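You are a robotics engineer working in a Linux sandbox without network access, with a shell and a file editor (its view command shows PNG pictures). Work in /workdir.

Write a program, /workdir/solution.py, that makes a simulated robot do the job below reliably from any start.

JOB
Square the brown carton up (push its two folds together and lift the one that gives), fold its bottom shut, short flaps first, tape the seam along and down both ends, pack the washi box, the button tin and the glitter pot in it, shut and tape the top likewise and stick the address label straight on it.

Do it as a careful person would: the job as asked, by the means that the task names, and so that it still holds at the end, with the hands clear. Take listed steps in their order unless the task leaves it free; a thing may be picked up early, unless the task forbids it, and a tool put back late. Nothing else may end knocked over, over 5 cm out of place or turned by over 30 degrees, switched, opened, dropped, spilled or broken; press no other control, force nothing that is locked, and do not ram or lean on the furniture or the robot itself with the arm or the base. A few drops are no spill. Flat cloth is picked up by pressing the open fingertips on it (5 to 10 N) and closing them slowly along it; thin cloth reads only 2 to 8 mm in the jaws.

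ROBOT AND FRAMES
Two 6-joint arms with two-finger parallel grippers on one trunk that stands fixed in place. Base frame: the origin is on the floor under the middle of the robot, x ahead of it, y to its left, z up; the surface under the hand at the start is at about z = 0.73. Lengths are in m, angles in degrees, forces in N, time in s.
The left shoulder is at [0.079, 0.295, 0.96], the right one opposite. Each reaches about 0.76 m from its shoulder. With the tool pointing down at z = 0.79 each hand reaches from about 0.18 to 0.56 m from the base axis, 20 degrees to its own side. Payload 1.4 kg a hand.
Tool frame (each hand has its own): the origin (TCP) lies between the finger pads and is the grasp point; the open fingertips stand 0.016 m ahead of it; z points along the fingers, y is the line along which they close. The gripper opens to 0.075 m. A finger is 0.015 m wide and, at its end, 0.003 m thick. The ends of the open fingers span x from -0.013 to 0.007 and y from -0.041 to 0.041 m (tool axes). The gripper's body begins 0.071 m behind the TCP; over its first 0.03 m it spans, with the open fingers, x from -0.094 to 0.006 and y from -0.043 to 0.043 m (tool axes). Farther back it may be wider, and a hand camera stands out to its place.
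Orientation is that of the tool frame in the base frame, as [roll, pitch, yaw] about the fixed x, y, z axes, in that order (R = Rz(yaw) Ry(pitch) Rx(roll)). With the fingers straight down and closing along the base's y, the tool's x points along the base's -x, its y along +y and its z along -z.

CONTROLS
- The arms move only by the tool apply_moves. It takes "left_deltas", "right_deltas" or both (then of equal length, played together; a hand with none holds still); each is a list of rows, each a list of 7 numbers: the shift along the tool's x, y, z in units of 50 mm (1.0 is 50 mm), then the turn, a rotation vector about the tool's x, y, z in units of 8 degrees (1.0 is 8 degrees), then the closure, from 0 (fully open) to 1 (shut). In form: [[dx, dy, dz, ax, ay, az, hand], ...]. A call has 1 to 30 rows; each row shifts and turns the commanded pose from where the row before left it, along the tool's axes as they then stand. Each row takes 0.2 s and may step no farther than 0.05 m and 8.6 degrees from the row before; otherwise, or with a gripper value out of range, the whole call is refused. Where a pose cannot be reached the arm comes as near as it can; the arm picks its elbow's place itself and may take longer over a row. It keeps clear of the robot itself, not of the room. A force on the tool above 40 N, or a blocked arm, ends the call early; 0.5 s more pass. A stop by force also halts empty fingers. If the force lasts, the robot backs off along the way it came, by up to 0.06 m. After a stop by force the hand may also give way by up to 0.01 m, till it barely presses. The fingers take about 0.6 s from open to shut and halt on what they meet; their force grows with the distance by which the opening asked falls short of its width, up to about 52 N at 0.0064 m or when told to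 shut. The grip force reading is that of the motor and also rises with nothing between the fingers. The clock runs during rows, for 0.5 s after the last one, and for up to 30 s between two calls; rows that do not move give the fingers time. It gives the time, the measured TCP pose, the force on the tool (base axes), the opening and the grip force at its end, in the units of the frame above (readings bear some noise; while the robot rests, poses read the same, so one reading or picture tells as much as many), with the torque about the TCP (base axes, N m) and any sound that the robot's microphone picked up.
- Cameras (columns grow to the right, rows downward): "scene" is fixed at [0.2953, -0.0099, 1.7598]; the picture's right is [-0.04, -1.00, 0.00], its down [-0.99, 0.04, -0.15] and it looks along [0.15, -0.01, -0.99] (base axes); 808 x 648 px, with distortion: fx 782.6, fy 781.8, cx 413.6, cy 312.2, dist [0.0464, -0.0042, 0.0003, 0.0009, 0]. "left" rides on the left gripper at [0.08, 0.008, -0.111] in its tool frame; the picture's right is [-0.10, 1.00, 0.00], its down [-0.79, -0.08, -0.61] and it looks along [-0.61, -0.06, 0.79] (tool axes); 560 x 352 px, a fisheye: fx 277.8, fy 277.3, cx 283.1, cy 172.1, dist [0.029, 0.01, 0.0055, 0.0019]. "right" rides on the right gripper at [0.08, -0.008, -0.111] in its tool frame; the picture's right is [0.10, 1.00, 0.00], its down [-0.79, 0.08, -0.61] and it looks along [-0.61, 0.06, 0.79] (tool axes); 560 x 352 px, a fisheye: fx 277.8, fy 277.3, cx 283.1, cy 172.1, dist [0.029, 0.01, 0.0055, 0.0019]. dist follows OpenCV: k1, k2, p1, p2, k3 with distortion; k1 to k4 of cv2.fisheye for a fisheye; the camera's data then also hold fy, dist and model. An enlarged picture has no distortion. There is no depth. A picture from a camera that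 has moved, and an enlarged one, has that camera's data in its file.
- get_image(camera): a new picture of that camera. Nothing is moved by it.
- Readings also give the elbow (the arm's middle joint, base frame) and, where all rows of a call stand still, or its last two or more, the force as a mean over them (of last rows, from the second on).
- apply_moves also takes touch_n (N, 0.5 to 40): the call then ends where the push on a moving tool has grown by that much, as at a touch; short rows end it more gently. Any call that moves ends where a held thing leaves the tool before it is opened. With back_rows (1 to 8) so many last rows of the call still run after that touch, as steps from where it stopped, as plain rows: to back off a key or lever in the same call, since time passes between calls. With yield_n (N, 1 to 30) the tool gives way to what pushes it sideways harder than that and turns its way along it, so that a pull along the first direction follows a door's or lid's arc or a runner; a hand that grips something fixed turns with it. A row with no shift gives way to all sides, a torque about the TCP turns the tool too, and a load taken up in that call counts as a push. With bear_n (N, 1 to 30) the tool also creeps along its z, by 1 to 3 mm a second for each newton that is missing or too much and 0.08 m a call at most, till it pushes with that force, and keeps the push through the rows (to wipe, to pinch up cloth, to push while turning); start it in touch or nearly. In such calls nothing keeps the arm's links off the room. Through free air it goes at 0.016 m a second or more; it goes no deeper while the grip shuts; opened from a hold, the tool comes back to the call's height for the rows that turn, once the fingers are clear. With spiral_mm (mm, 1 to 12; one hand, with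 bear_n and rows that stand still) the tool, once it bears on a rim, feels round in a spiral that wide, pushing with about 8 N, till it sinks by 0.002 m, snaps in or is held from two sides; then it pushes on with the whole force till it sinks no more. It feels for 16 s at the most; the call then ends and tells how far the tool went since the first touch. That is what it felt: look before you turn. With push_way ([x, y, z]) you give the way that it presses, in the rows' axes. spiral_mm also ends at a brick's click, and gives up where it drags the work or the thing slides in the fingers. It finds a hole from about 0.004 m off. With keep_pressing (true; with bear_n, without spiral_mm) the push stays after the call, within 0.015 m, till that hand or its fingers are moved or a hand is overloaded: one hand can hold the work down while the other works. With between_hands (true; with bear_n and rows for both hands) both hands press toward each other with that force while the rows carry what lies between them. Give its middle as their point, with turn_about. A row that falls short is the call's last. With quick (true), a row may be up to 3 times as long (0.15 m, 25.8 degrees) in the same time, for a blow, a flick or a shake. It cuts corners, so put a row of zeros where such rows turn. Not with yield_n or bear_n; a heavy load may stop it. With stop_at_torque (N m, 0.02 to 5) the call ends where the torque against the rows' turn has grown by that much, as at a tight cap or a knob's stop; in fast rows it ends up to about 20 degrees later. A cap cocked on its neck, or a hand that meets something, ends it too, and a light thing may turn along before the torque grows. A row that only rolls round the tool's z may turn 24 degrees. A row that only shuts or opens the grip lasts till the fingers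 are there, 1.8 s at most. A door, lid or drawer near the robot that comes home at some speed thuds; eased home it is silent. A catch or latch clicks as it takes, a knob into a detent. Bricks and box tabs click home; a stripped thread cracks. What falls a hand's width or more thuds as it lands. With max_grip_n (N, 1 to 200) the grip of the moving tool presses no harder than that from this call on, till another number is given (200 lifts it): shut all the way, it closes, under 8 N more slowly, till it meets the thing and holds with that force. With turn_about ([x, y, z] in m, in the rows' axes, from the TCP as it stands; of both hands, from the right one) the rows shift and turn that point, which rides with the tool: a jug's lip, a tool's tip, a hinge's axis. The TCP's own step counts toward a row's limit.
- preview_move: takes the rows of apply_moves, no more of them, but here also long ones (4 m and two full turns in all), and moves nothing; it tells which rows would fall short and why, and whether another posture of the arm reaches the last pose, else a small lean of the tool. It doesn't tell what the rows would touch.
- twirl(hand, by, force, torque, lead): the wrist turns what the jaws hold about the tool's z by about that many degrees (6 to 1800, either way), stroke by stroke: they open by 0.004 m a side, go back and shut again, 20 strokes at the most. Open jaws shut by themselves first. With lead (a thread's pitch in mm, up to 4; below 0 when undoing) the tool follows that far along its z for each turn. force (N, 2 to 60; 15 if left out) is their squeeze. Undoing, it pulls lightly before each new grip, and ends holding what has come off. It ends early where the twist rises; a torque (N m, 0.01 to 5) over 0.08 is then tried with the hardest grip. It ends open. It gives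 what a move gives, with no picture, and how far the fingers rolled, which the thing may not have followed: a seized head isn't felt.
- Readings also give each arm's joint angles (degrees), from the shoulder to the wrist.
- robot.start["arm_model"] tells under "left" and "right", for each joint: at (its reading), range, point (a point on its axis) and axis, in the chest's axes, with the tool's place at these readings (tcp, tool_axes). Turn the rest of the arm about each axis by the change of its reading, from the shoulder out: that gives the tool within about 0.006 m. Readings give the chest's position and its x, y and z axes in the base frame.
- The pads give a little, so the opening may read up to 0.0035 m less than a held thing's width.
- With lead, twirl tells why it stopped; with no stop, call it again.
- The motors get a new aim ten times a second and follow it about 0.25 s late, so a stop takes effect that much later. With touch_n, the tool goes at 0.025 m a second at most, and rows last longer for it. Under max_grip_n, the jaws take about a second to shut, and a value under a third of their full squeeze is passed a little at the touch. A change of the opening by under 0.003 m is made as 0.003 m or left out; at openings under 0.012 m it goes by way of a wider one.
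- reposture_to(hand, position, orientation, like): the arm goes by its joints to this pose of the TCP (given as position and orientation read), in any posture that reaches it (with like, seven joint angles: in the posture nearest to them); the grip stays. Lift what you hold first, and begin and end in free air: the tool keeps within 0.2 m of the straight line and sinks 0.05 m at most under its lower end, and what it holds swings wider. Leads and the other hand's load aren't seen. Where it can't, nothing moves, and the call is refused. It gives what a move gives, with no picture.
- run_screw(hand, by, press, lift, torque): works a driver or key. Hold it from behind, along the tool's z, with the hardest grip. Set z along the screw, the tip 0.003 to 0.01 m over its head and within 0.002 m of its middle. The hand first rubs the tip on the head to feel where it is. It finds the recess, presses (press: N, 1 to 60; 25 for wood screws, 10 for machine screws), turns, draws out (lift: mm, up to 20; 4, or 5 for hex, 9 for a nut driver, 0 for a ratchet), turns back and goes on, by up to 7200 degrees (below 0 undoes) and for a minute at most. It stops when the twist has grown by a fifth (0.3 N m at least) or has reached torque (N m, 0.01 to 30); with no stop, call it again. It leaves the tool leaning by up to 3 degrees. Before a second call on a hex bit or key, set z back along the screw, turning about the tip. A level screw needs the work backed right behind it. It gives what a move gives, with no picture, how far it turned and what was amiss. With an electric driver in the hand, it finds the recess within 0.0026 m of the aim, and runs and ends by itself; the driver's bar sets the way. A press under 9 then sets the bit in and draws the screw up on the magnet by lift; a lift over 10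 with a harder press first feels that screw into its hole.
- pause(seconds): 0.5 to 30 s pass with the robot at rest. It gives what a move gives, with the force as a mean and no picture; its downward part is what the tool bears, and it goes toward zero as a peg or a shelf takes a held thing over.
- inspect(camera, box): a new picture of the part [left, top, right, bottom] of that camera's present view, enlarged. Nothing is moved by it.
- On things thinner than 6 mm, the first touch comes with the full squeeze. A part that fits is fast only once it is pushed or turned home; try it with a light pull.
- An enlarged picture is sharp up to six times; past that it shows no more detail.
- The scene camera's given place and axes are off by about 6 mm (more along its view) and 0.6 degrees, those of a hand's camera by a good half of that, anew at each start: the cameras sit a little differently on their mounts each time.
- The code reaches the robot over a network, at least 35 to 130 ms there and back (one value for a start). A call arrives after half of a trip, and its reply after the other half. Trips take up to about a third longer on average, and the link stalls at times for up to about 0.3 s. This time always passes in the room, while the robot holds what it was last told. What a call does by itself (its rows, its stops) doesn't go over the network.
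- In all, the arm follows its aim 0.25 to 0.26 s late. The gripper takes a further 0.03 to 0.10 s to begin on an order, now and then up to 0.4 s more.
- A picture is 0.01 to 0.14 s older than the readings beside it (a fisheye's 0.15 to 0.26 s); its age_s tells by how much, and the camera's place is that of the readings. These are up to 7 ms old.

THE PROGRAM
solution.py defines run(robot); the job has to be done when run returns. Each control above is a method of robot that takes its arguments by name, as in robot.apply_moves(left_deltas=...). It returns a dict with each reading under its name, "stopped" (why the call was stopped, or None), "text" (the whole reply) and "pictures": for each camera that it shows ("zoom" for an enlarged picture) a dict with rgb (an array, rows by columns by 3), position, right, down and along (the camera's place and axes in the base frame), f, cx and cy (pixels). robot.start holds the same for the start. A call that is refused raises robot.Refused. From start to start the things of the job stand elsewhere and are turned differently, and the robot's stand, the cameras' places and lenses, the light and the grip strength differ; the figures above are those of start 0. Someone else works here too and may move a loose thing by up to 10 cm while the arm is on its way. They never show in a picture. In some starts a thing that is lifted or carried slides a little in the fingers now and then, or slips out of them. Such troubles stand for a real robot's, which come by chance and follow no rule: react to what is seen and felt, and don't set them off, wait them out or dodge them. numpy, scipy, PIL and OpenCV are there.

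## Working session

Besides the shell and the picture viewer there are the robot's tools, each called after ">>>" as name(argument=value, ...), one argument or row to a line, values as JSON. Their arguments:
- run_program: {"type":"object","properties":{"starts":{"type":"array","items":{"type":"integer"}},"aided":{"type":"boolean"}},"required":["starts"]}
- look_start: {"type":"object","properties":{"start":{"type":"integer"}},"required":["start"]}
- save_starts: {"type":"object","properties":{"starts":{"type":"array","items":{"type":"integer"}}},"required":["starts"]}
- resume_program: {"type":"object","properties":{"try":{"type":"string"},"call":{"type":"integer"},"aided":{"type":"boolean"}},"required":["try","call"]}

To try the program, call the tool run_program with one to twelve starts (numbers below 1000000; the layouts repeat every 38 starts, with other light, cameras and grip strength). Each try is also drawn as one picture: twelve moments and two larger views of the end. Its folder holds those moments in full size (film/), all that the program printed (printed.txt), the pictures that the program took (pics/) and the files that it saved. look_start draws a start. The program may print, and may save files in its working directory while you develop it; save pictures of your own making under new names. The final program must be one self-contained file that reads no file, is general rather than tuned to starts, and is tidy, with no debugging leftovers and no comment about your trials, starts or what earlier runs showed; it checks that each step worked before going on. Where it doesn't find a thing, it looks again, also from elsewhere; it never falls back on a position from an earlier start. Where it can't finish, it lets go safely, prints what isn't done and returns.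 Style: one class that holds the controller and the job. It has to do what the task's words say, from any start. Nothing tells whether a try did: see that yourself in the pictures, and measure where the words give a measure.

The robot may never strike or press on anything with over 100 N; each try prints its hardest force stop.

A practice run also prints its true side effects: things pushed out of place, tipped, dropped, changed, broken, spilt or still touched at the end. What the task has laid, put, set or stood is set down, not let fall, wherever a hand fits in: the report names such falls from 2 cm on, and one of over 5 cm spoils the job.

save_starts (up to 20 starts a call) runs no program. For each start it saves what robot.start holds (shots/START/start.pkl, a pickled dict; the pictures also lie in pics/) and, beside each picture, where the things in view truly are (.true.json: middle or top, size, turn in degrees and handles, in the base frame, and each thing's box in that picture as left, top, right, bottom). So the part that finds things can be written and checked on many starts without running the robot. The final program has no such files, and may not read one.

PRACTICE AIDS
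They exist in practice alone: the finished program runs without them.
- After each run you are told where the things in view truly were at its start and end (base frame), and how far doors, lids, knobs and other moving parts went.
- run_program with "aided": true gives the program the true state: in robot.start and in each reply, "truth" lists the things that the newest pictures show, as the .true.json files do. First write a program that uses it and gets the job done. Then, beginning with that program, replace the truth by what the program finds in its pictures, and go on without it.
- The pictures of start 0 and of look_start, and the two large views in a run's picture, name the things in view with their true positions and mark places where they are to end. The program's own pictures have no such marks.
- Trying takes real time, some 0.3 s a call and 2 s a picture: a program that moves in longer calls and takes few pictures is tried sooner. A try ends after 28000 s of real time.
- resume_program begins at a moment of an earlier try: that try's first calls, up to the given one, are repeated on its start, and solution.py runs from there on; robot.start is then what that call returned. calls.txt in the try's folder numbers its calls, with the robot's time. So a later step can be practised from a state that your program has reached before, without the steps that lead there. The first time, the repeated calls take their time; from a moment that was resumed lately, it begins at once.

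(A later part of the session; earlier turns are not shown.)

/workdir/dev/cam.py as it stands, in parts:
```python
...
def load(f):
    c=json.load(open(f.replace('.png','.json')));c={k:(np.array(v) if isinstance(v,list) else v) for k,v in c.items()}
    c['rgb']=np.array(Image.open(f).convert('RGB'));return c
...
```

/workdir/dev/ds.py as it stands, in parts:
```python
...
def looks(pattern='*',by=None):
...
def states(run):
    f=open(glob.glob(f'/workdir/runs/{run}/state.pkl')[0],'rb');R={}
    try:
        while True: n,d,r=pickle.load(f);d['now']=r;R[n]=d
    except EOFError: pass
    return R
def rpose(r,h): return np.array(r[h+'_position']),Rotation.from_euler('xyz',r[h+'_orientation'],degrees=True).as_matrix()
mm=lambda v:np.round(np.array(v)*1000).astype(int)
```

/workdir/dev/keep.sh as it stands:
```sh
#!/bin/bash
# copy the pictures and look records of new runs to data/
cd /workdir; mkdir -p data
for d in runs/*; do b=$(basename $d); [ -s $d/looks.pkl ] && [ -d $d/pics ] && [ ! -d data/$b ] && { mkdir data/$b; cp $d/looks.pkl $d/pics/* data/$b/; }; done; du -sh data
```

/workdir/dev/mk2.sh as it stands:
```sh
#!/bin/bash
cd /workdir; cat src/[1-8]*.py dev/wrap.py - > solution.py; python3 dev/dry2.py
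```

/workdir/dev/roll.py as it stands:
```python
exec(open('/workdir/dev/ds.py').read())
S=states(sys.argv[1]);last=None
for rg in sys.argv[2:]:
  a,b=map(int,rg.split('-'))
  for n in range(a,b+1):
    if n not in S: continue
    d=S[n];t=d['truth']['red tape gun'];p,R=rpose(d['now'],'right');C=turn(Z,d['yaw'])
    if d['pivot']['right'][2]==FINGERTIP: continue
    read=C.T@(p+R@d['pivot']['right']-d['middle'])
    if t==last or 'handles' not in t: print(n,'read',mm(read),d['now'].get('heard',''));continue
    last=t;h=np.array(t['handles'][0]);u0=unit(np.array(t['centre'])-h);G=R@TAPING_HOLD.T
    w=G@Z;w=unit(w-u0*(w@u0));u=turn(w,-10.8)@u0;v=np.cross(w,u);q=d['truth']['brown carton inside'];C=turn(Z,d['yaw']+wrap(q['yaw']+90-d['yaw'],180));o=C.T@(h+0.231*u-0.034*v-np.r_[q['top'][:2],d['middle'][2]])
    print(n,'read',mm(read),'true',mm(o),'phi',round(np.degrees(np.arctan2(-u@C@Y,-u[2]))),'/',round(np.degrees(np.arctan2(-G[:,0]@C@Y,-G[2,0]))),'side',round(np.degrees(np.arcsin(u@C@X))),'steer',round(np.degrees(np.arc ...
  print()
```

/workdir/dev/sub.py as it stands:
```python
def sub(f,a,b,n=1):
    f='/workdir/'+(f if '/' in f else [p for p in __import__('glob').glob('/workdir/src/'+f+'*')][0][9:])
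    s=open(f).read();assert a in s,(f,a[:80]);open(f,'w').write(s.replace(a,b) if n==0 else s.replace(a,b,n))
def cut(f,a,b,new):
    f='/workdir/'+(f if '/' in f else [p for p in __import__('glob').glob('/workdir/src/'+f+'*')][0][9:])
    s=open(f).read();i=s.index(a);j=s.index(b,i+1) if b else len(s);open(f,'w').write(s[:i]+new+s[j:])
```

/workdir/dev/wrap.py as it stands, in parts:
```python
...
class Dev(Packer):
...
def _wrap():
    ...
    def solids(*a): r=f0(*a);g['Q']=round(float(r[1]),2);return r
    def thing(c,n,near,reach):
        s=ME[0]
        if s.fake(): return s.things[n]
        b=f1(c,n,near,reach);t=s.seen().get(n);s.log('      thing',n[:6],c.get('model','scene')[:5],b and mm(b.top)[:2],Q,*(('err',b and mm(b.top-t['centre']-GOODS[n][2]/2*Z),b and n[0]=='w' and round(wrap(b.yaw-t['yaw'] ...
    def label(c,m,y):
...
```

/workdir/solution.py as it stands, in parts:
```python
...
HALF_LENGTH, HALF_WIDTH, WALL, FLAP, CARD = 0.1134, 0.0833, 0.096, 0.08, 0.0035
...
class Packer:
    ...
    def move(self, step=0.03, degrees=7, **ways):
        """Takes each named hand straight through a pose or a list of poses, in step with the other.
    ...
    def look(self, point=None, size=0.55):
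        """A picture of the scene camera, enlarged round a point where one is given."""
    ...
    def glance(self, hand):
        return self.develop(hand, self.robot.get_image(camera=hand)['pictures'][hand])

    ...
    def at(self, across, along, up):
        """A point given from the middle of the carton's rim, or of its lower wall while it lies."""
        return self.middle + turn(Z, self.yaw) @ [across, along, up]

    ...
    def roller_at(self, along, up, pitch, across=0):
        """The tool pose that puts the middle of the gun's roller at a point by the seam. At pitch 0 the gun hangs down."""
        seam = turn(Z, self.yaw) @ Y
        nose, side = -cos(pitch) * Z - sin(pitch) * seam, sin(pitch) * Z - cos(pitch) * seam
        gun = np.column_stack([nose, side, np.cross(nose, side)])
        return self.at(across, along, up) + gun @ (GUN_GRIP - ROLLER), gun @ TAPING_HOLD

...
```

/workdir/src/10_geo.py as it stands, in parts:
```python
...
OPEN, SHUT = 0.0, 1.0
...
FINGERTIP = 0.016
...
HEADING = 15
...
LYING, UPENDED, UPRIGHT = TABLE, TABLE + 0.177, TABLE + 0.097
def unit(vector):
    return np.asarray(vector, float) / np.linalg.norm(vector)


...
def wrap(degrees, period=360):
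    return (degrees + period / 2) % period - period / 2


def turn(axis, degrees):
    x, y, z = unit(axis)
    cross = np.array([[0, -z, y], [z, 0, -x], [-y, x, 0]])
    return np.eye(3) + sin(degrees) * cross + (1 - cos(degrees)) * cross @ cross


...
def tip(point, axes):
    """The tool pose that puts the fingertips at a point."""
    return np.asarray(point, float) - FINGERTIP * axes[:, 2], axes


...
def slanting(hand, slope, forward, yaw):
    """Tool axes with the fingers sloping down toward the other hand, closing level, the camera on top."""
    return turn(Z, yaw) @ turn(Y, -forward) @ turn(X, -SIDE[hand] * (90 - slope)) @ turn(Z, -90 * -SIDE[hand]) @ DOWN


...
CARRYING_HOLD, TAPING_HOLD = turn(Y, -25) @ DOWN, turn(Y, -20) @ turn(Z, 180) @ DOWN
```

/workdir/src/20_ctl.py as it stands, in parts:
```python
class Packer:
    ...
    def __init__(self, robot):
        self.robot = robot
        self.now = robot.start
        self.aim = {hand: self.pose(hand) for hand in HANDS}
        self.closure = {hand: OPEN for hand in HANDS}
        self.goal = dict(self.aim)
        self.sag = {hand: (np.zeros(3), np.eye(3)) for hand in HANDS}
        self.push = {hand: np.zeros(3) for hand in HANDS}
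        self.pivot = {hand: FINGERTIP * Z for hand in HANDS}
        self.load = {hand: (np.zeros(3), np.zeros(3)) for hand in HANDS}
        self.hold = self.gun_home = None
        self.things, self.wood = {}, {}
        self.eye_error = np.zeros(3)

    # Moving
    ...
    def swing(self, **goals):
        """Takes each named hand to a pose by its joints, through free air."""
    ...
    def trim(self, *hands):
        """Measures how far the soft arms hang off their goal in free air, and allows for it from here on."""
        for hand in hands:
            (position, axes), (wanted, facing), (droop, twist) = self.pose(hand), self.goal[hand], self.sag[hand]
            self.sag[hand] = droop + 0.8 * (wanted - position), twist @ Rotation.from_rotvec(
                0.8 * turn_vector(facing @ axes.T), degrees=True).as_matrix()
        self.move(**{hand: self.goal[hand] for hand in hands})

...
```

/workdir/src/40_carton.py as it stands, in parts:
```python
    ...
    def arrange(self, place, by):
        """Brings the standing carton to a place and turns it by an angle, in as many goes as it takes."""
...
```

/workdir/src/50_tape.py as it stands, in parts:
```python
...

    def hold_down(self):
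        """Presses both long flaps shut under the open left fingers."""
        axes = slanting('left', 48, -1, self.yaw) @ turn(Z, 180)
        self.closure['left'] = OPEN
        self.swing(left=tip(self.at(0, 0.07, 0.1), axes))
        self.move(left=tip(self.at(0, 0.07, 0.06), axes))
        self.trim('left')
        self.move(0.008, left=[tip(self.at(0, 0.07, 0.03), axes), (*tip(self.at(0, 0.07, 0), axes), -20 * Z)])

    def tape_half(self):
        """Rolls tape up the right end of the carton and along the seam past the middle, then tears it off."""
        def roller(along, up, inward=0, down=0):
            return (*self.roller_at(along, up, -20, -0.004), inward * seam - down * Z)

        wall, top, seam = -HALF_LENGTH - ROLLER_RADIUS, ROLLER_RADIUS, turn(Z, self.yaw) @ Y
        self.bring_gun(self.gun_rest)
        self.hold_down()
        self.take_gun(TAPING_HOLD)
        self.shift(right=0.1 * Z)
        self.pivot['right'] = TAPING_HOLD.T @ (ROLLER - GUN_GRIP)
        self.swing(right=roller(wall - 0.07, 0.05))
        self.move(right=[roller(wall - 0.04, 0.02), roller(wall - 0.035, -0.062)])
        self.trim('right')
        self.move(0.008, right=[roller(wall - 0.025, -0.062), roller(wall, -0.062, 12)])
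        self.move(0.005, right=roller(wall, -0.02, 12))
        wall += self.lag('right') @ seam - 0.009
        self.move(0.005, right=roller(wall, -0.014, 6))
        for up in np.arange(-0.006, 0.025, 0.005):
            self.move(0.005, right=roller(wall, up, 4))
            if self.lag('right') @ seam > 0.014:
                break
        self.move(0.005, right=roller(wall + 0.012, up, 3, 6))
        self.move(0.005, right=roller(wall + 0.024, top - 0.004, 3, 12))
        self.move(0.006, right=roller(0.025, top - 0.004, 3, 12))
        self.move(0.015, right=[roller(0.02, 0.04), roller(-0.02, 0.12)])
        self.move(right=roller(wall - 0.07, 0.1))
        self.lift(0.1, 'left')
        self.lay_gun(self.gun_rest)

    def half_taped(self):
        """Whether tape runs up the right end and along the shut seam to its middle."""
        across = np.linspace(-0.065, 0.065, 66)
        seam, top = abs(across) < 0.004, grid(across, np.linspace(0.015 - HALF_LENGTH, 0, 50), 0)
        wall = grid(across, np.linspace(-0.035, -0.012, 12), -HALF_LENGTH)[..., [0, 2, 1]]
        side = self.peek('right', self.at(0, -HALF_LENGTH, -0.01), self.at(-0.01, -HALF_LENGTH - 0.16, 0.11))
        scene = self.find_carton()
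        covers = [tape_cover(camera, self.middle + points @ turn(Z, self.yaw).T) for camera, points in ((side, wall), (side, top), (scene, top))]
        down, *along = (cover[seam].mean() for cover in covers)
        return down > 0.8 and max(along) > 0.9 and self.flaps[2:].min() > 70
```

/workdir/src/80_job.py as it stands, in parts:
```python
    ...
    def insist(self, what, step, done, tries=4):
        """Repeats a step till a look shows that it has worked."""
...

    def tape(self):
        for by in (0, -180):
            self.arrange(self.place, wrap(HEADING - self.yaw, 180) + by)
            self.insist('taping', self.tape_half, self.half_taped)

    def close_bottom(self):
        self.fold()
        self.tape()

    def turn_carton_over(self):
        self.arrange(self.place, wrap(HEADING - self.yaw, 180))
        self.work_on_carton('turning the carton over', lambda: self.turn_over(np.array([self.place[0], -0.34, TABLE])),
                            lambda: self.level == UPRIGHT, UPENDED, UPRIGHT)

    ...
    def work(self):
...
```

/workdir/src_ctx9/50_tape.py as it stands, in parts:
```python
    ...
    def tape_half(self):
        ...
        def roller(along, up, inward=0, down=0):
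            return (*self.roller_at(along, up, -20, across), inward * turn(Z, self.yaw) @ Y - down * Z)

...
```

```bash
cd /workdir && python3 - <<'E'
exec(open('dev/ds.py').read())
S=states('081_start0')
for n in (134,136,138,139,150,195,200,211):
    T=S[n]['truth']
    print(n)
    for k,t in T.items():
        if k.startswith('brown') and ('wall' in k or 'inside' in k or k=='brown carton'): print('  ',k,{a:(np.round(b,3).tolist() if not isinstance(b,str) else b) for a,b in t.items() if a in('centre','top','size','yaw','tilt','now')})
E
```

```text
134
   brown carton {'centre': [0.392, -0.169, 0.859], 'size': [0.22, 0.096, 0.004], 'yaw': -75.0, 'tilt': 90}
   brown carton inside {'top': [0.471, -0.148, 0.901], 'size': [0.208, 0.148], 'yaw': -75.0}
   brown carton left wall {'centre': [0.443, -0.04, 0.859], 'now': 89.8}
   brown carton back wall {'centre': [0.551, -0.127, 0.859], 'now': 90.2}
   brown carton right wall {'centre': [0.5, -0.256, 0.859], 'now': 89.8}
136
   brown carton {'centre': [0.397, -0.168, 0.859], 'size': [0.22, 0.096, 0.004], 'yaw': -75.0, 'tilt': 90}
   brown carton inside {'top': [0.476, -0.147, 0.901], 'size': [0.208, 0.148], 'yaw': -75.0}
   brown carton left wall {'centre': [0.448, -0.039, 0.859], 'now': 89.8}
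   brown carton back wall {'centre': [0.556, -0.126, 0.859], 'now': 90.2}
   brown carton right wall {'centre': [0.504, -0.255, 0.859], 'now': 89.8}
138
   brown carton {'centre': [0.397, -0.168, 0.859], 'size': [0.22, 0.096, 0.004], 'yaw': -75.0, 'tilt': 90}
   brown carton inside {'top': [0.476, -0.147, 0.901], 'size': [0.208, 0.148], 'yaw': -75.0}
   brown carton left wall {'centre': [0.448, -0.039, 0.859], 'now': 89.9}
   brown carton back wall {'centre': [0.556, -0.126, 0.859], 'now': 90.1}
   brown carton right wall {'centre': [0.504, -0.255, 0.859], 'now': 89.8}
139
   brown carton {'centre': [0.397, -0.168, 0.859], 'size': [0.22, 0.096, 0.004], 'yaw': -75.0, 'tilt': 90}
   brown carton inside {'top': [0.476, -0.147, 0.901], 'size': [0.208, 0.148], 'yaw': -75.0}
   brown carton left wall {'centre': [0.448, -0.039, 0.859], 'now': 89.9}
   brown carton back wall {'centre': [0.556, -0.126, 0.859], 'now': 90.1}
   brown carton right wall {'centre': [0.504, -0.255, 0.859], 'now': 89.8}
150
   brown carton {'centre': [0.404, -0.164, 0.859], 'size': [0.22, 0.096, 0.004], 'yaw': -75.0, 'tilt': 90}
   brown carton inside {'top': [0.483, -0.143, 0.9], 'size': [0.208, 0.148], 'yaw': -75.0}
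   brown carton left wall {'centre': [0.454, -0.036, 0.858], 'now': 88.9}
   brown carton back wall {'centre': [0.563, -0.124, 0.858], 'now': 91.1}
   brown carton right wall {'centre': [0.504, -0.255, 0.859], 'now': 89.8}
195
   brown carton {'centre': [0.555, -0.13, 0.859], 'size': [0.22, 0.096, 0.004], 'yaw': 105.0, 'tilt': 90}
   brown carton inside {'top': [0.476, -0.152, 0.901], 'size': [0.208, 0.148], 'yaw': 105.0}
   brown carton left wall {'centre': [0.505, -0.258, 0.859], 'now': 88.9}
   brown carton back wall {'centre': [0.396, -0.171, 0.859], 'now': 91.1}
   brown carton right wall {'centre': [0.446, -0.043, 0.859], 'now': 88.9}
200
   brown carton {'centre': [0.575, -0.128, 0.857], 'size': [0.22, 0.096, 0.004], 'yaw': 106.0, 'tilt': 89}
   brown carton inside {'top': [0.497, -0.15, 0.9], 'size': [0.208, 0.148], 'yaw': 106.0}
   brown carton left wall {'centre': [0.525, -0.256, 0.858], 'now': 88.9}
   brown carton back wall {'centre': [0.416, -0.169, 0.859], 'now': 91.1}
   brown carton right wall {'centre': [0.465, -0.041, 0.858], 'now': 88.9}
211
   brown carton {'centre': [0.575, -0.128, 0.857], 'size': [0.22, 0.096, 0.004], 'yaw': 106.0, 'tilt': 89}
   brown carton inside {'top': [0.497, -0.15, 0.9], 'size': [0.208, 0.148], 'yaw': 106.0}
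   brown carton left wall {'centre': [0.526, -0.256, 0.858], 'now': 88.9}
   brown carton back wall {'centre': [0.417, -0.169, 0.859], 'now': 91.2}
   brown carton right wall {'centre': [0.466, -0.041, 0.858], 'now': 88.8}
```

```bash
cd /workdir && cat > tmp/r2.py <<'E'
exec(open('/workdir/dev/ds.py').read())
for run in sys.argv[1:]:
  S=states(run);last=None;out=[]
  for n in sorted(S):
    d=S[n]
    if 'red tape gun' not in d['truth']: continue
    t=d['truth']['red tape gun'];p,R=rpose(d['now'],'right')
    if d['pivot']['right'][2]==FINGERTIP:
        if out and out[-1]!='|': out.append('|')
        continue
    C=turn(Z,d['yaw'])
    if t==last or 'handles' not in t: continue
    last=t;h=np.array(t['handles'][0]);u0=unit(np.array(t['centre'])-h);G=R@TAPING_HOLD.T
    w=G@Z;w=unit(w-u0*(w@u0));u=turn(w,-10.8)@u0;v=np.cross(w,u)
    e=C.T@(h+0.231*u-0.034*v-(p+R@d['pivot']['right']))
    out.append('%d,%d,%d'%tuple(mm(e)))
  print(run,' '.join(out[:22]))
E
export OMP_NUM_THREADS=1; python3 tmp/r2.py 081_start0 081_start13 081_start18 081_start22 081_start5 083_start5; ls runs/081_start0/film
```

```text
081_start0 0,1,9 0,2,9 -3,3,10 -1,-10,5 -1,-11,3 1,-2,7 0,6,11 0,3,10 -3,4,8 -1,3,10 0,3,9 | -4,2,7 -4,2,7 -4,3,8 -2,-10,2 -1,-10,1 -1,-2,4 -1,8,10 -4,4,9 -6,4,6 -6,2,8
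081_start13 11,0,12 11,0,11 12,0,13 9,-9,10 11,-8,10 9,-1,10 12,7,17 12,6,18 12,7,18 8,0,14 8,1,14 | 5,0,13 5,1,14 3,1,15 3,-10,11 3,-9,10 1,-1,12 4,6,17 6,6,19 3,7,18 0,0,14
081_start18 -4,-1,9 -4,0,9 -3,-1,9 -5,-10,6 -5,-10,5 -4,-2,7 -4,4,12 -3,3,12 -5,4,10 -6,0,9 -4,1,10 | -3,-1,9 -2,-1,10 -2,-1,10 -3,-11,8 -3,-11,6 -4,-4,8 -4,4,13 -4,4,14 -4,3,11 -5,0,11
081_start22 3,-4,4 3,-1,5 3,-2,4 3,-13,0 4,-13,0 0,-5,1 2,5,9 -4,0,8 -5,0,4 -5,-3,5 -5,-2,6 | 2,-2,2 3,-2,3 2,-1,3 3,-14,-2 3,-15,-3 0,-4,0 -1,7,8 -9,0,6 -7,1,2 -5,-2,4
081_start5 -6,-12,2 -5,-11,2 -6,-11,3 -6,-17,2 -3,-17,1 -3,-15,-1 -5,-5,6 -8,-8,8 -10,-9,4 -10,-9,5 -9,-9,5 | -4,-200,15 |
083_start5 -7,-12,1 -8,-10,4 -8,-10,4 -6,-18,3 -8,-17,2 -7,-16,1 -8,-13,2 -8,-13,2 -8,-12,2 -9,-12,3 -10,-8,6 -8,-10,6 -12,-10,5 -11,-11,4 -11,-12,3 | -7,-9,1 -8,-10,2 -7,-9,3 -5,-18,0 -6,-16,0 -7,-13,1
00_0s.png
01_17s.png
02_52s.png
03_77s.png
04_116s.png
05_160s.png
06_232s.png
07_288s.png
08_407s.png
09_505s.png
10_661s.png
11_696s.png
```

```bash
cd /workdir && cat > tmp/main.py <<'E'
def run(robot):
    k=round(robot.start['clock']);b=Dev(robot,*({283:('081_start0',146),416:('081_start0',207)}.get(k) or ('081_start13',140)))
    b.look(b.at(0,-0.05,0),0.45);b.glance('left');b.glance('right')
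    b.move(right=b.roller_at(-HALF_LENGTH-0.05,0.02,-20))
    b.look(b.at(0,-0.05,0),0.45)
    b.move(right=b.roller_at(-HALF_LENGTH+0.03,0.035,-20))
    b.look(b.at(0,-0.05,0),0.45);b.glance('left')
    b.move(right=b.roller_at(0,0.035,-20))
    b.look(b.at(0,-0.05,0),0.45);b.glance('left')
E
cat src/[1-8]*.py dev/wrap.py tmp/main.py > solution.py; python3 -c "import solution"; grep -n "tape_half:tr" runs/081_start13/log.txt runs/081_start0/log.txt | cut -c1-80; sed -n 146p runs/081_start0/calls.txt | cut -c1-100
```

```text
runs/081_start13/log.txt:229:140 281 tape_half:tr r [ 497 -331  849] e [ 2 -2  0
runs/081_start13/log.txt:274:177 360 tape_half:tr r [ 498 -327  850] e [ 1 -2  1
runs/081_start13/log.txt:375:238 492 tape_half:tr r [ 511 -328  849] e [ 1 -1  0
runs/081_start13/log.txt:428:280 586 tape_half:tr r [ 517 -328  850] e [ 2 -1  1
runs/081_start0/log.txt:233:146 283 tape_half:tr r [ 513 -303  850] e [ 3 -1  1]
runs/081_start0/log.txt:338:207 416 tape_half:tr r [ 516 -303  848] e [ 0  0 -1]
runs/081_start0/log.txt:383:243 489 tape_half:tr r [ 524 -305  850] e [2 0 1] [ 
runs/081_start0/log.txt:428:279 563 tape_half:tr r [ 530 -307  850] e [ 3 -1  1]
runs/081_start0/log.txt:476:316 643 tape_half:tr r [ 534 -308  849] e [ 2 -1  0]
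146 282.6 s apply_moves
```

>>> resume_program(
  try="081_start0",
  call=207,
  aided=true,
)

```text
start 0: the program ran to its end; ended at 420 s after 11 calls; force stops 0; side effects: swap carton back bottom is still touched; swap carton front bottom is still touched; swap gun is still touched; picture: runs/084_start0/film.png
truly, at the start (base frame, m): brown carton middle [0.472, -0.069, 0.732], turned -83.0 degrees; washi box middle [0.386, 0.161, 0.75], turned -55.0 degrees; brown carton inside top [0.43, -0.075, 0.813], turned -83.0 degrees; button tin middle [0.426, 0.249, 0.752], turned -42.0 degrees; glitter pot middle [0.481, 0.178, 0.761], turned -52.0 degrees; address label middle [0.546, 0.285, 0.811], turned -52.0 degrees; brown carton left bottom flap middle [0.384, -0.05, 0.738], turned to 0.0 degrees (shut 90.0, open 0.0); brown carton front bottom flap middle [0.384, -0.081, 0.732], turned to 0.0 degrees (shut 90.0, open 0.0); brown carton left wall middle [0.468, -0.04, 0.738], turned to 2.0 degrees (shut 90.0, open 0.0); card mat middle [0.489, 0.241, 0.733], turned -52.0 degrees; brown carton back bottom flap middle [0.404, -0.239, 0.741], turned to 0.0 degrees (shut 90.0, open 0.0); brown carton back wall middle [0.492, -0.228, 0.741], turned to 178.0 degrees (shut 90.0, open 0.0); label feeder middle [0.566, 0.301, 0.773], turned -52.0 degrees; brown carton left top flap middle [0.553, -0.029, 0.738], turned to 0.0 degrees (shut 90.0, open 0.0); brown carton front top flap middle [0.56, -0.058, 0.732], turned to 0.0 degrees (shut 90.0, open 0.0); brown carton back top flap middle [0.581, -0.217, 0.741], turned to 0.0 degrees (shut 90.0, open 0.0)
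truly, at the end (base frame, m): brown carton middle [0.575, -0.128, 0.857], turned 106.0 degrees; washi box middle [0.386, 0.161, 0.75], turned -55.0 degrees; brown carton inside top [0.497, -0.15, 0.9], turned 106.0 degrees; button tin middle [0.426, 0.249, 0.752], turned -42.0 degrees; glitter pot middle [0.481, 0.178, 0.761], turned -52.0 degrees; address label middle [0.546, 0.285, 0.811], turned -52.0 degrees; brown carton right bottom flap middle [0.477, -0.08, 0.902], turned to 90.0 degrees (shut 90.0, open 0.0); brown carton right wall middle [0.466, -0.041, 0.858], turned to 88.9 degrees (shut 90.0, open 0.0); red tape gun middle [0.494, -0.242, 1.058], turned 107.0 degrees; brown carton back bottom flap middle [0.456, -0.158, 0.906], turned to 90.2 degrees (shut 90.0, open 0.0); brown carton front bottom flap middle [0.536, -0.139, 0.906], turned to 90.3 degrees (shut 90.0, open 0.0); brown carton back wall middle [0.417, -0.169, 0.859], turned to 91.1 degrees (shut 90.0, open 0.0); brown carton right top flap middle [0.465, -0.041, 0.773], turned to 0.0 degrees (shut 90.0, open 0.0); brown carton left bottom flap middle [0.516, -0.217, 0.902], turned to 90.0 degrees (shut 90.0, open 0.0); brown carton back top flap middle [0.413, -0.17, 0.77], turned to -4.3 degrees (shut 90.0, open 0.0); brown carton left wall middle [0.526, -0.256, 0.858], turned to 88.9 degrees (shut 90.0, open 0.0)
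truly, parts that move: brown carton left bottom flap turns from 90 (shut) to 0 (open) degrees: 0 at the start, 0 to 119.6 on the way, 90 at the end; brown carton front bottom flap turns from 90 (shut) to 0 (open) degrees: 0 at the start, 0 to 90.3 on the way, 90.3 at the end; brown carton left wall turns from 90 (shut) to 0 (open) degrees: 2 at the start, 2 to 135 on the way, 88.9 at the end; brown carton back bottom flap turns from 90 (shut) to 0 (open) degrees: 0 at the start, -17.5 to 90.3 on the way, 90.2 at the end; brown carton back wall turns from 90 (shut) to 0 (open) degrees: 178 at the start, 45 to 178 on the way, 91.1 at the end; brown carton left top flap turns from 90 (shut) to 0 (open) degrees: 0 at the start, 0 to 0 on the way, 0 at the end; brown carton front top flap turns from 90 (shut) to 0 (open) degrees: 0 at the start, -7 to 12.6 on the way, 12.6 at the end; brown carton back top flap turns from 90 (shut) to 0 (open) degrees: 0 at the start, -4.3 to 10.9 on the way, -4.3 at the end
```

```bash
cd /workdir && dev/keep.sh; ls runs/084_start0/pics | grep png; cat dev/mont.py
```

```text
335M	data
248_zoom.png
249_left.png
250_right.png
252_zoom.png
254_zoom.png
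255_left.png
257_zoom.png
258_left.png
import sys,glob,os
from PIL import Image, ImageDraw
# usage: mont.py run pattern [cols] [width]
def last(): return sorted(glob.glob('/workdir/runs/*'),key=lambda p:int(os.path.basename(p).split('_')[0]))[-1]
run=sys.argv[1]
run=last() if run=='L' else glob.glob(f'/workdir/runs/{run}*')[0]
fs=[]
for p in sys.argv[2].split(','): fs+=sorted(glob.glob(f'{run}/{p}'))
cols=int(sys.argv[3]) if len(sys.argv)>3 else 2
w=int(sys.argv[4]) if len(sys.argv)>4 else 700
if len(sys.argv)>5: fs=eval('fs['+sys.argv[5]+']')
ims=[Image.open(f).convert('RGB') for f in fs]
ims=[i.resize((w,int(i.height*w/i.width)),Image.LANCZOS) for i in ims]
rows=[ims[i:i+cols] for i in range(0,len(ims),cols)]
H=sum(max(i.height for i in r) for r in rows)
W=Image.new('RGB',(w*cols,H));y=0;k=0
for r in rows:
    for j,i in enumerate(r):
        W.paste(i,(j*w,y));ImageDraw.Draw(W).text((j*w+3,y+3),os.path.basename(fs[k]),fill=(255,255,0));k+=1
    y+=max(i.height for i in r)
W.save('/workdir/tmp/m.png');print(run,len(fs),W.size)
```

```bash
cd /workdir && python3 dev/mont.py 084 'pics/*zoom.png,pics/250*.png,pics/258*.png' 3 620
```

```text
/workdir/runs/084_start0 6 (1860, 994)
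```

View /workdir/tmp/m.png

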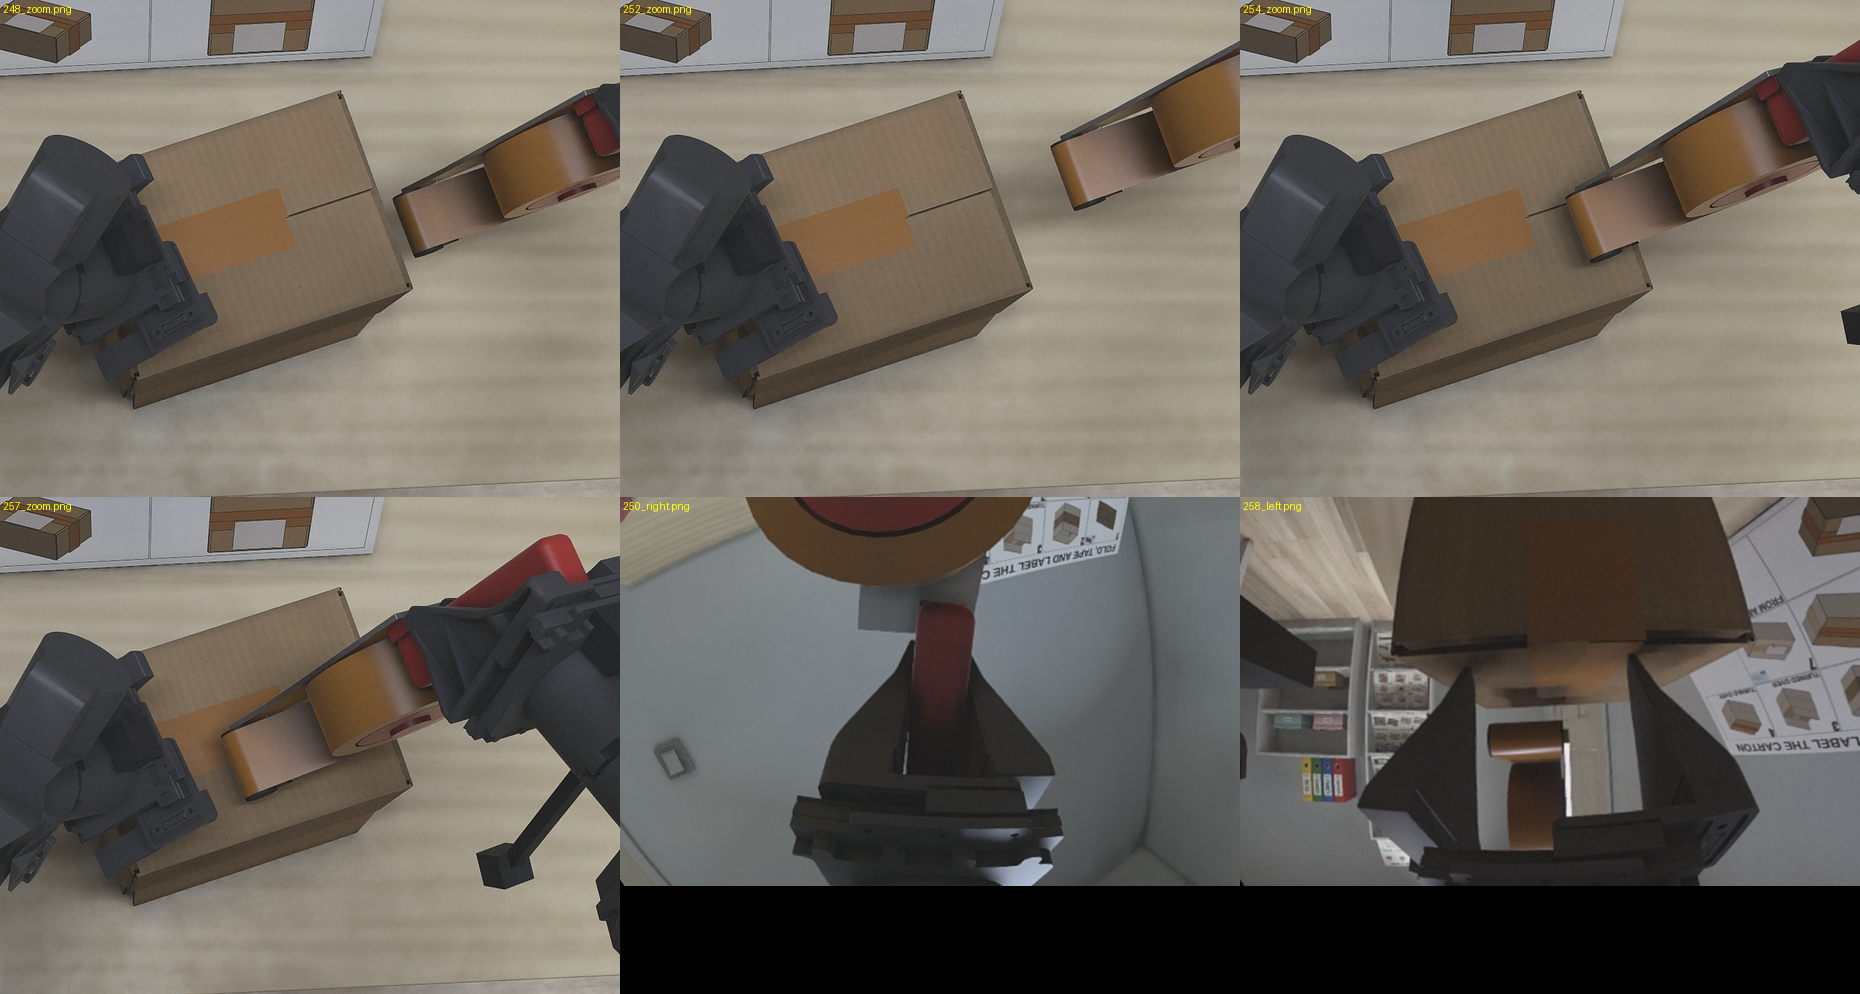

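```bash
cd /workdir && export OMP_NUM_THREADS=1; python3 dev/roll.py 083_start5 218-240 | cut -c1-130; python3 - <<'E'
exec(open('/workdir/dev/ds.py').read())
print([tuple(np.round(json.load(open(f'shots/{s}/pics/000_scene.json'))['position'],2).tolist()) for s in range(0,58)])
for d in looks('084*'):
    if d['cam']=='scene':
        c=d['camera'];t=c['tints'];print(t.shape)
        k=t.shape[1]/620
        if d['n']==212:
          for n,(u,v) in dict(roller=(1075,175),strip=(1110,160),strip2=(1150,145),roll=(1195,110),card=(940,240),tape=(860,230),table=(1100,300),wall=(900,350)).items(): print(n,t[int(v*k),int((u-620)*k)])
E
```

```text
[(0.3, -0.01, 1.76), (0.21, -0.72, 1.47), (0.24, -0.28, 1.72), (0.3, -0.37, 1.78), (0.28, -0.35, 1.68), (0.25, -0.42, 1.71), (0.35, -0.29, 1.75), (0.29, 0.15, 1.7), (0.32, -0.27, 1.77), (0.32, -0.29, 1.76), (0.32, -0.04, 1.75), (0.21, -0.93, 1.68), (0.27, -0.72, 1.53), (0.09, -0.75, 1.37), (0.43, 0.11, 1.68), (0.11, -0.66, 1.42), (0.18, -0.35, 1.68), (0.25, 0.18, 1.7), (0.32, -0.19, 1.76), (0.31, -0.2, 1.78), (0.26, -0.2, 1.78), (0.19, 0.07, 1.73), (0.29, -0.2, 1.7), (0.21, -0.32, 1.71), (0.11, -0.69, 1.45), (0.31, -0.29, 1.74), (0.32, 0.28, 1.8), (0.3, -0.22, 1.75), (0.3, -0.26, 1.72), (0.19, -0.62, 1.54), (0.32, 0.41, 2.01), (0.43, -0.38, 1.73), (0.06, -1.01, 1.61), (0.34, -0.03, 1.76), (0.37, -0.09, 1.76), (0.34, 0.0, 1.76), (0.15, 0.22, 1.69), (-0.04, -0.68, 1.84), (0.31, -0.29, 1.71), (0.0, -0.08, 1.73), (0.29, -0.27, 1.73), (0.26, -0.32, 1.79), (0.44, 0.02, 1.69), (0.01, -0.06, 2.07), (0.2, -0.3, 2.09), (0.2, -0.69, 1.48), (0.31, -0.39, 1.74), (0.28, -0.39, 1.72), (0.29, 0.25, 1.73), (0.35, -0.58, 1.56), (0.07, -0.1, 2.11), (0.35, 0.08, 1.72), (0.42, -0.13, 1.72), (0.24, -0.7, 1.44), (-0.15, -0.9, 2.16), (-0.24, -1.31, 1.68), (0.33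, -0.23, 1.76), (0.3, -0.14, 1.79)]
(648, 808, 3)
(648, 808, 3)
roller [ 0.26   0.401 -0.496]
strip [ 0.13   0.004 -0.291]
strip2 [ 0.151  0.086 -1.153]
roll [ 0.284  0.444 -0.633]
card [ 0.079  0.09  -0.341]
tape [ 0.25   0.274 -0.399]
table [0.003 0.002 0.057]
wall [ 0.093  0.125 -0.753]
(648, 808, 3)
(648, 808, 3)
```

```bash
cd /workdir && export OMP_NUM_THREADS=1; grep -n "tape_half:sw" runs/083_start5/log.txt | cut -c1-40;  a=$(grep "tape_half:sw" runs/083_start5/log.txt | head -1 | cut -c1-3); python3 dev/roll.py 083_start5 $a-$((a+18)) | cut -c1-130
```

```text
46:242 521 tape_half:sw r [ 466 -370  95
100:287 614 tape_half:sw r [ 477 -375  9
242 read [ -10 -185   48] true [ -34 -193   48] phi -20 / -23 side -2 steer 1 cy 104 None 
243 read [ -16 -151  -63] true [ -40 -157  -59] phi -20 / -22 side -3 steer -1 cy 104 None 
244 read [  -3 -161  -62] true [ -28 -166  -58] phi -18 / -20 side -1 steer -1 cy 104 None 
245 read [   2 -112  -55] true [ -22 -125  -52] phi -19 / -22 side 0 steer -3 cy 104 None 
246 read [   3 -112  -13] true [ -22 -125  -12] phi -19 / -22 side 0 steer -3 cy 104 None 
247 read [   4 -114   -8] true [ -21 -126   -7] phi -18 / -21 side 0 steer -2 cy 104 None 
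248 read [   2 -114   -1] true [ -24 -123    1] phi -18 / -21 side 0 steer -1 cy 104 None 
249 read [   2 -107    6] true [ -24 -116    9] phi -20 / -22 side -1 steer -1 cy 104 None 
250 read [ -3 -99  12] true [ -29 -107   15] phi -22 / -24 side -1 steer -2 cy 104 None 
251 read [ -5 -88  10] true [-32 -95  13] phi -21 / -24 side -2 steer -2 cy 104 None 
252 read [ -3 -86   9] true [-30 -90  15] phi -21 / -22 side -2 steer -1 cy 104 None 
253 read [-1 28  7] true [-28  22  14] phi -18 / -20 side -1 steer -2 cy 104 None 
254 read [  8 -25 124] true [-22 -30 129] phi -17 / -19 side 0 steer 1 cy 104 None 
255 read [   8 -197  104] true [ -20 -203  107] phi -17 / -19 side 0 steer 1 cy 104 None 
256 read [   6 -194  104] true [ -20 -204  108] phi -17 / -19 side 0 steer 2 cy 105 None 
```

```bash
cd /workdir && dev/sm 081_start22 | tail -32
```

```text
 thing washi fishe None -0.14 err None 
 packed washi box False
 carton T [450 -296] 25 90 [22 0 6 0] err [-1 -3] 0.2
 label [764 177] -104 0.57 err [-1 2 0] 1.2
 thing glitte scene [639 163] 0.6 err [-2 1 0] 
 thing washi scene [442 -361] 0.28 err [2 -7 -7] 
 thing button scene [662 250] 0.78 err [-2 2 0] 
 draw near washi box
446 908 draw_near:tr l [445 -386 913] e [3 -24 125] [-27 -5 0] F [-1 2 5] o 0 m 4 stopped in row 3 (left hand): the force on the tool passed its limit at 49 N (the readin
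 recover
 thing washi fishe None -0.19 err None 
 packed washi box False
 carton T [448 -292] 28 90 [22 0 6 0] err [-1 -3] 0.9
 label [763 177] -104 0.57 err [-2 2 0] 1.1
 thing glitte scene [639 163] 0.6 err [-2 1 0] 
 thing washi scene [442 -356] 0.31 err [1 -6 -7] 1 
 thing button scene [662 250] 0.78 err [-2 2 0] 
 draw near washi box
458 935 travel:sw l [469 -317 969] e [26 39 0] [10 -2 0] F [0 0 2] o 0 m 6 left hand out of reach, approached as far as the arm can:row 17 (row 17: the arm is stretched; 
 recover
 thing washi fishe None -0.14 err None 
 packed washi box False
 carton T [448 -292] 27 90 [22 0 6 0] err [-1 -3] 0.5
 label [763 177] -104 0.57 err [-2 2 0] 1.0
 thing glitte scene [639 163] 0.6 err [-2 1 0] 
 thing washi scene [442 -356] 0.3 err [1 -6 -7] 1 
 thing button scene [662 250] 0.78 err [-2 2 0] 
 draw near washi box
472 964 draw_near:tr l [445 -387 912] e [2 -30 124] [-27 -4 0] F [0 -1 8] o 0 m 5 stopped in row 3 (left hand): the force on the tool passed its limit at 45 N (the readin
 recover
477 975 travel:sw r [475 -433 1041] e [15 -111 77] [-3 -22 -20] F [7 -20 15] o 73 m 16 right hand out of reach, approached as far as the arm can:row 25 (row 25: the arm w
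 recover
```

```bash
cd /workdir && dev/sm 081_start22 | grep -B1 taped; cat dev/dry2.py | head -70
```

```text
 carton B [468 -147] 15 90 [90 90 90 90] err [-2 -1] 0.7
 taped True 0 [1.0, 0.89, 1.0]
--
 carton B [482 -148] 14 90 [90 90 90 90] err [-2 -1] 1.0
 taped False 0 [1.0, 0.79, 0.64]
--
 carton B [483 -148] 14 90 [90 90 90 90] err [-2 0] 1.1
 taped False 0 [1.0, 0.78, 0.63]
--
 carton B [484 -148] 14 90 [90 90 66 90] err [-2 -1] 1.0
 taped False 0 [1.0, 1.0, 1.0]
--
 carton B [489 -146] 13 90 [90 90 90 90] err [-1 0] 0.8
 taped True 0 [1.0, 1.0, 1.0]
import sys,pickle,os
import numpy as np
from scipy.spatial.transform import Rotation as Rot
os.chdir('/workdir/tmp');sys.path.insert(0,'/workdir')
import solution as S
C={};exec(open('/workdir/dev/caps.py').read(),C);DEV=[]
i0=S.Dev.__init__
def init(s,*a,**k):
    i0(s,*a,**k);s.n0=s.n;DEV.append(s)
S.Dev.__init__=init
class Fake:
    g={'left':0,'right':0}
    Refused=ValueError
    def __init__(s):
        s.start=pickle.load(open('/workdir/shots/'+os.environ.get('S','22')+'/start.pkl','rb'));s.r=dict(s.start);s.n=0;s.c={h:(np.array(s.r[h+'_position']),Rot.from_euler('xyz',s.r[h+'_orientation'],degrees=True).as_matrix()) for h in('left','right')}
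        import json;s.start['truth']=sum((json.load(open('/workdir/shots/'+os.environ.get('S','22')+f'/pics/000_{k}.true.json'))['things'] for k in('left','right','scene')),[]);s.r.pop('truth',0)
    def set(s,aim):
        for h,(p,R) in aim.items(): s.c[h]=p,R;s.r[h+'_position']=list(p+[0,0,max(0,0.731-p[2]-0.016*R[2,2])]);s.r[h+'_orientation']=list(Rot.from_matrix(R).as_euler('xyz',degrees=True))
    def apply_moves(s,**k):
        s.n+=1;n=0;W={h:[s.c[h]] for h in s.c}
        for h in('left','right'):
            p,R=s.c[h];worst=9
            for row in k.get(h+'_deltas',[]):
                assert np.linalg.norm(row[:3])<=1 and np.linalg.norm(row[3:6])*8<=8.6,row
                p=p+R@np.array(row[:3])*0.05;R=R@Rot.from_rotvec(np.array(row[3:6])*8,degrees=True).as_matrix()
                m=S.margin(h,p,R);W[h].append((p,R));s.g[h]=row[6]
                if m<worst: worst=m;w=(p,S.joints(h,p,R))
            if worst<-0.3: print('UNREACHABLE call',s.n,h,round(worst,1),w[0],np.round(w[1][0]),round(w[1][1],3))
            n=max(n,len(k.get(h+'_deltas',[])));s.set({h:(p,R)})
        G=[]
        for i in range(n+1):
            l,r=[W[h][min(i,len(W[h])-1)] for h in('left','right')]
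            A=C['arm_pts']('left',*l,s.g['left']);B=C['arm_pts']('right',*r,s.g['right'])
            if DEV and DEV[0].load['right'][1].any() and DEV[0].load['right'][0][0]>0: B=B+C['gun_pts'](*r)
            G.append(C['gap'](A,B))
        if min(G)<0.015: print('close call',s.n+(DEV[0].n0 if DEV else 0),'row',int(np.argmin(G)),'of',n,round(min(G)*1000),'mm')
        s.r['right_opening']=0.022;s.r['stopped']=None;s.r['clock']+=0.6+0.2*n;return dict(s.r)
    def get_image(s,camera): return dict(s.r,pictures=s.start['pictures'])
    def pause(s,**k): return dict(s.r)
    def inspect(s,**k): return dict(s.r,pictures={'zoom':s.start['pictures']['scene']})
e0=S.eased
def eased(h,p,R,piv):
    q,Q=e0(h,p,R,piv);k=np.linalg.norm(S.turn_vector(R.T@Q))
    if k>4: print('eased call',f.n+1,h,round(k),np.round(S.joints(h,p,R)[0]),round(S.joints(h,p,R)[1],3))
    return q,Q
S.eased=eased
for k in('catch_fold','raise_fold','take'):
    if hasattr(S.Packer,k): setattr(S.Packer,k,(lambda g:lambda *a:g(*a) or True)(getattr(S.Packer,k)))
f=Fake();S.run(f);print('dry ok',f.n,'calls',round(f.r['clock']),'s')
```

```bash
cd /workdir && export OMP_NUM_THREADS=1; python3 - <<'E'
exec(open('dev/sub.py').read())
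cut('50','    def hold_down(self):','    def tape_half(self):','''    def hold_down(self):
        """Presses both long flaps shut under the open left fingers. Where it stands on its flaps, the carton sways ahead."""
        axes, sway = slanting('left', 48, -1, self.yaw) @ turn(Z, 180), 0.018 * (self.level == UPENDED)
        self.closure['left'] = OPEN
        self.swing(left=tip(self.at(0, 0.07, 0.1), axes))
        self.move(left=tip(self.at(0, 0.07, 0.06), axes))
        self.trim('left')
        self.move(0.008, left=[tip(self.at(0, 0.07, 0.03), axes), (*tip(self.at(0, 0.07, 0), axes), -8 * Z),
                               (*tip(self.at(sway / 3, 0.07, 0), axes), -20 * Z)])
        self.middle = self.at(sway, 0, 0)

''')
sub('50','def tape_half(self):','def tape_half(self, across):')
sub('50','self.roller_at(along, up, -20, -0.004)','self.roller_at(along, up, -20, across)')
sub('50','self.flaps[2:].min() > 70','self.flaps[2:].min() > 60')
cut('80','    def tape(self):','    def close_bottom','''    def tape(self):
        """Tapes the seam from each end in turn. Where the tape does not take, the roller is run a little to either side."""
        def attempt():
            self.arrange(self.place, wrap(HEADING - self.yaw, 180))
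            self.track = track + next(asides)
            self.tape_half(self.track)

        for by in (0, -180):
            self.arrange(self.place, wrap(HEADING - self.yaw, 180) + by)
            track, asides = self.track, iter((0, 0.012, -0.012, 0, 0.024, -0.024, 0.006, -0.006))
            self.insist('taping', attempt, self.half_taped, 8)

''')
sub('20','        self.eye_error = np.zeros(3)\n','        self.eye_error, self.track = np.zeros(3), -0.003\n')
sub('dev/wrap.py','def thing(c,n,near,reach):','def thing(c,n,near,reach,*a):')
sub('dev/wrap.py','b=f1(c,n,near,reach);','b=f1(c,n,near,reach,*a);')
E
cat > tmp/main.py <<'E'
def run(robot):
    b=Dev(robot);b.work()
E
cp tmp/main.py tmp/full.py; dev/mk2.sh < tmp/main.py
```

```text
eased call 50 right 6 [-24.  70.  14. 104.  72. -25.] 1.001
eased call 82 right 4 [ 23.  63.  14.  96.  93. -67.] 1.014
eased call 85 right 6 [ 24.  56.  14. 100.  95. -66.] 1.027
eased call 146 right 10 [  -2.   55.   14.  110.   74. -103.] 1.021
eased call 206 right 10 [  -2.   55.   14.  110.   74. -103.] 1.021
eased call 215 left 6 [43. 85. 14. 44. 72. 54.] 1.028
eased call 215 left 6 [43. 85. 14. 44. 72. 54.] 1.028
eased call 216 right 5 [-36.  83.  14.  98.  51. -36.] 1.036
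eased call 216 right 19 [-37.  70.  14. 112.  51. -38.] 1.114
eased call 257 right 10 [-36.  73.  14. 102.  45. -32.] 1.058
label ('left', (0, 0, -1), 10, array([ 0.47, -0.15,  0.73]), np.float64(210.0), 1)
dry ok 433 calls 917 s
```

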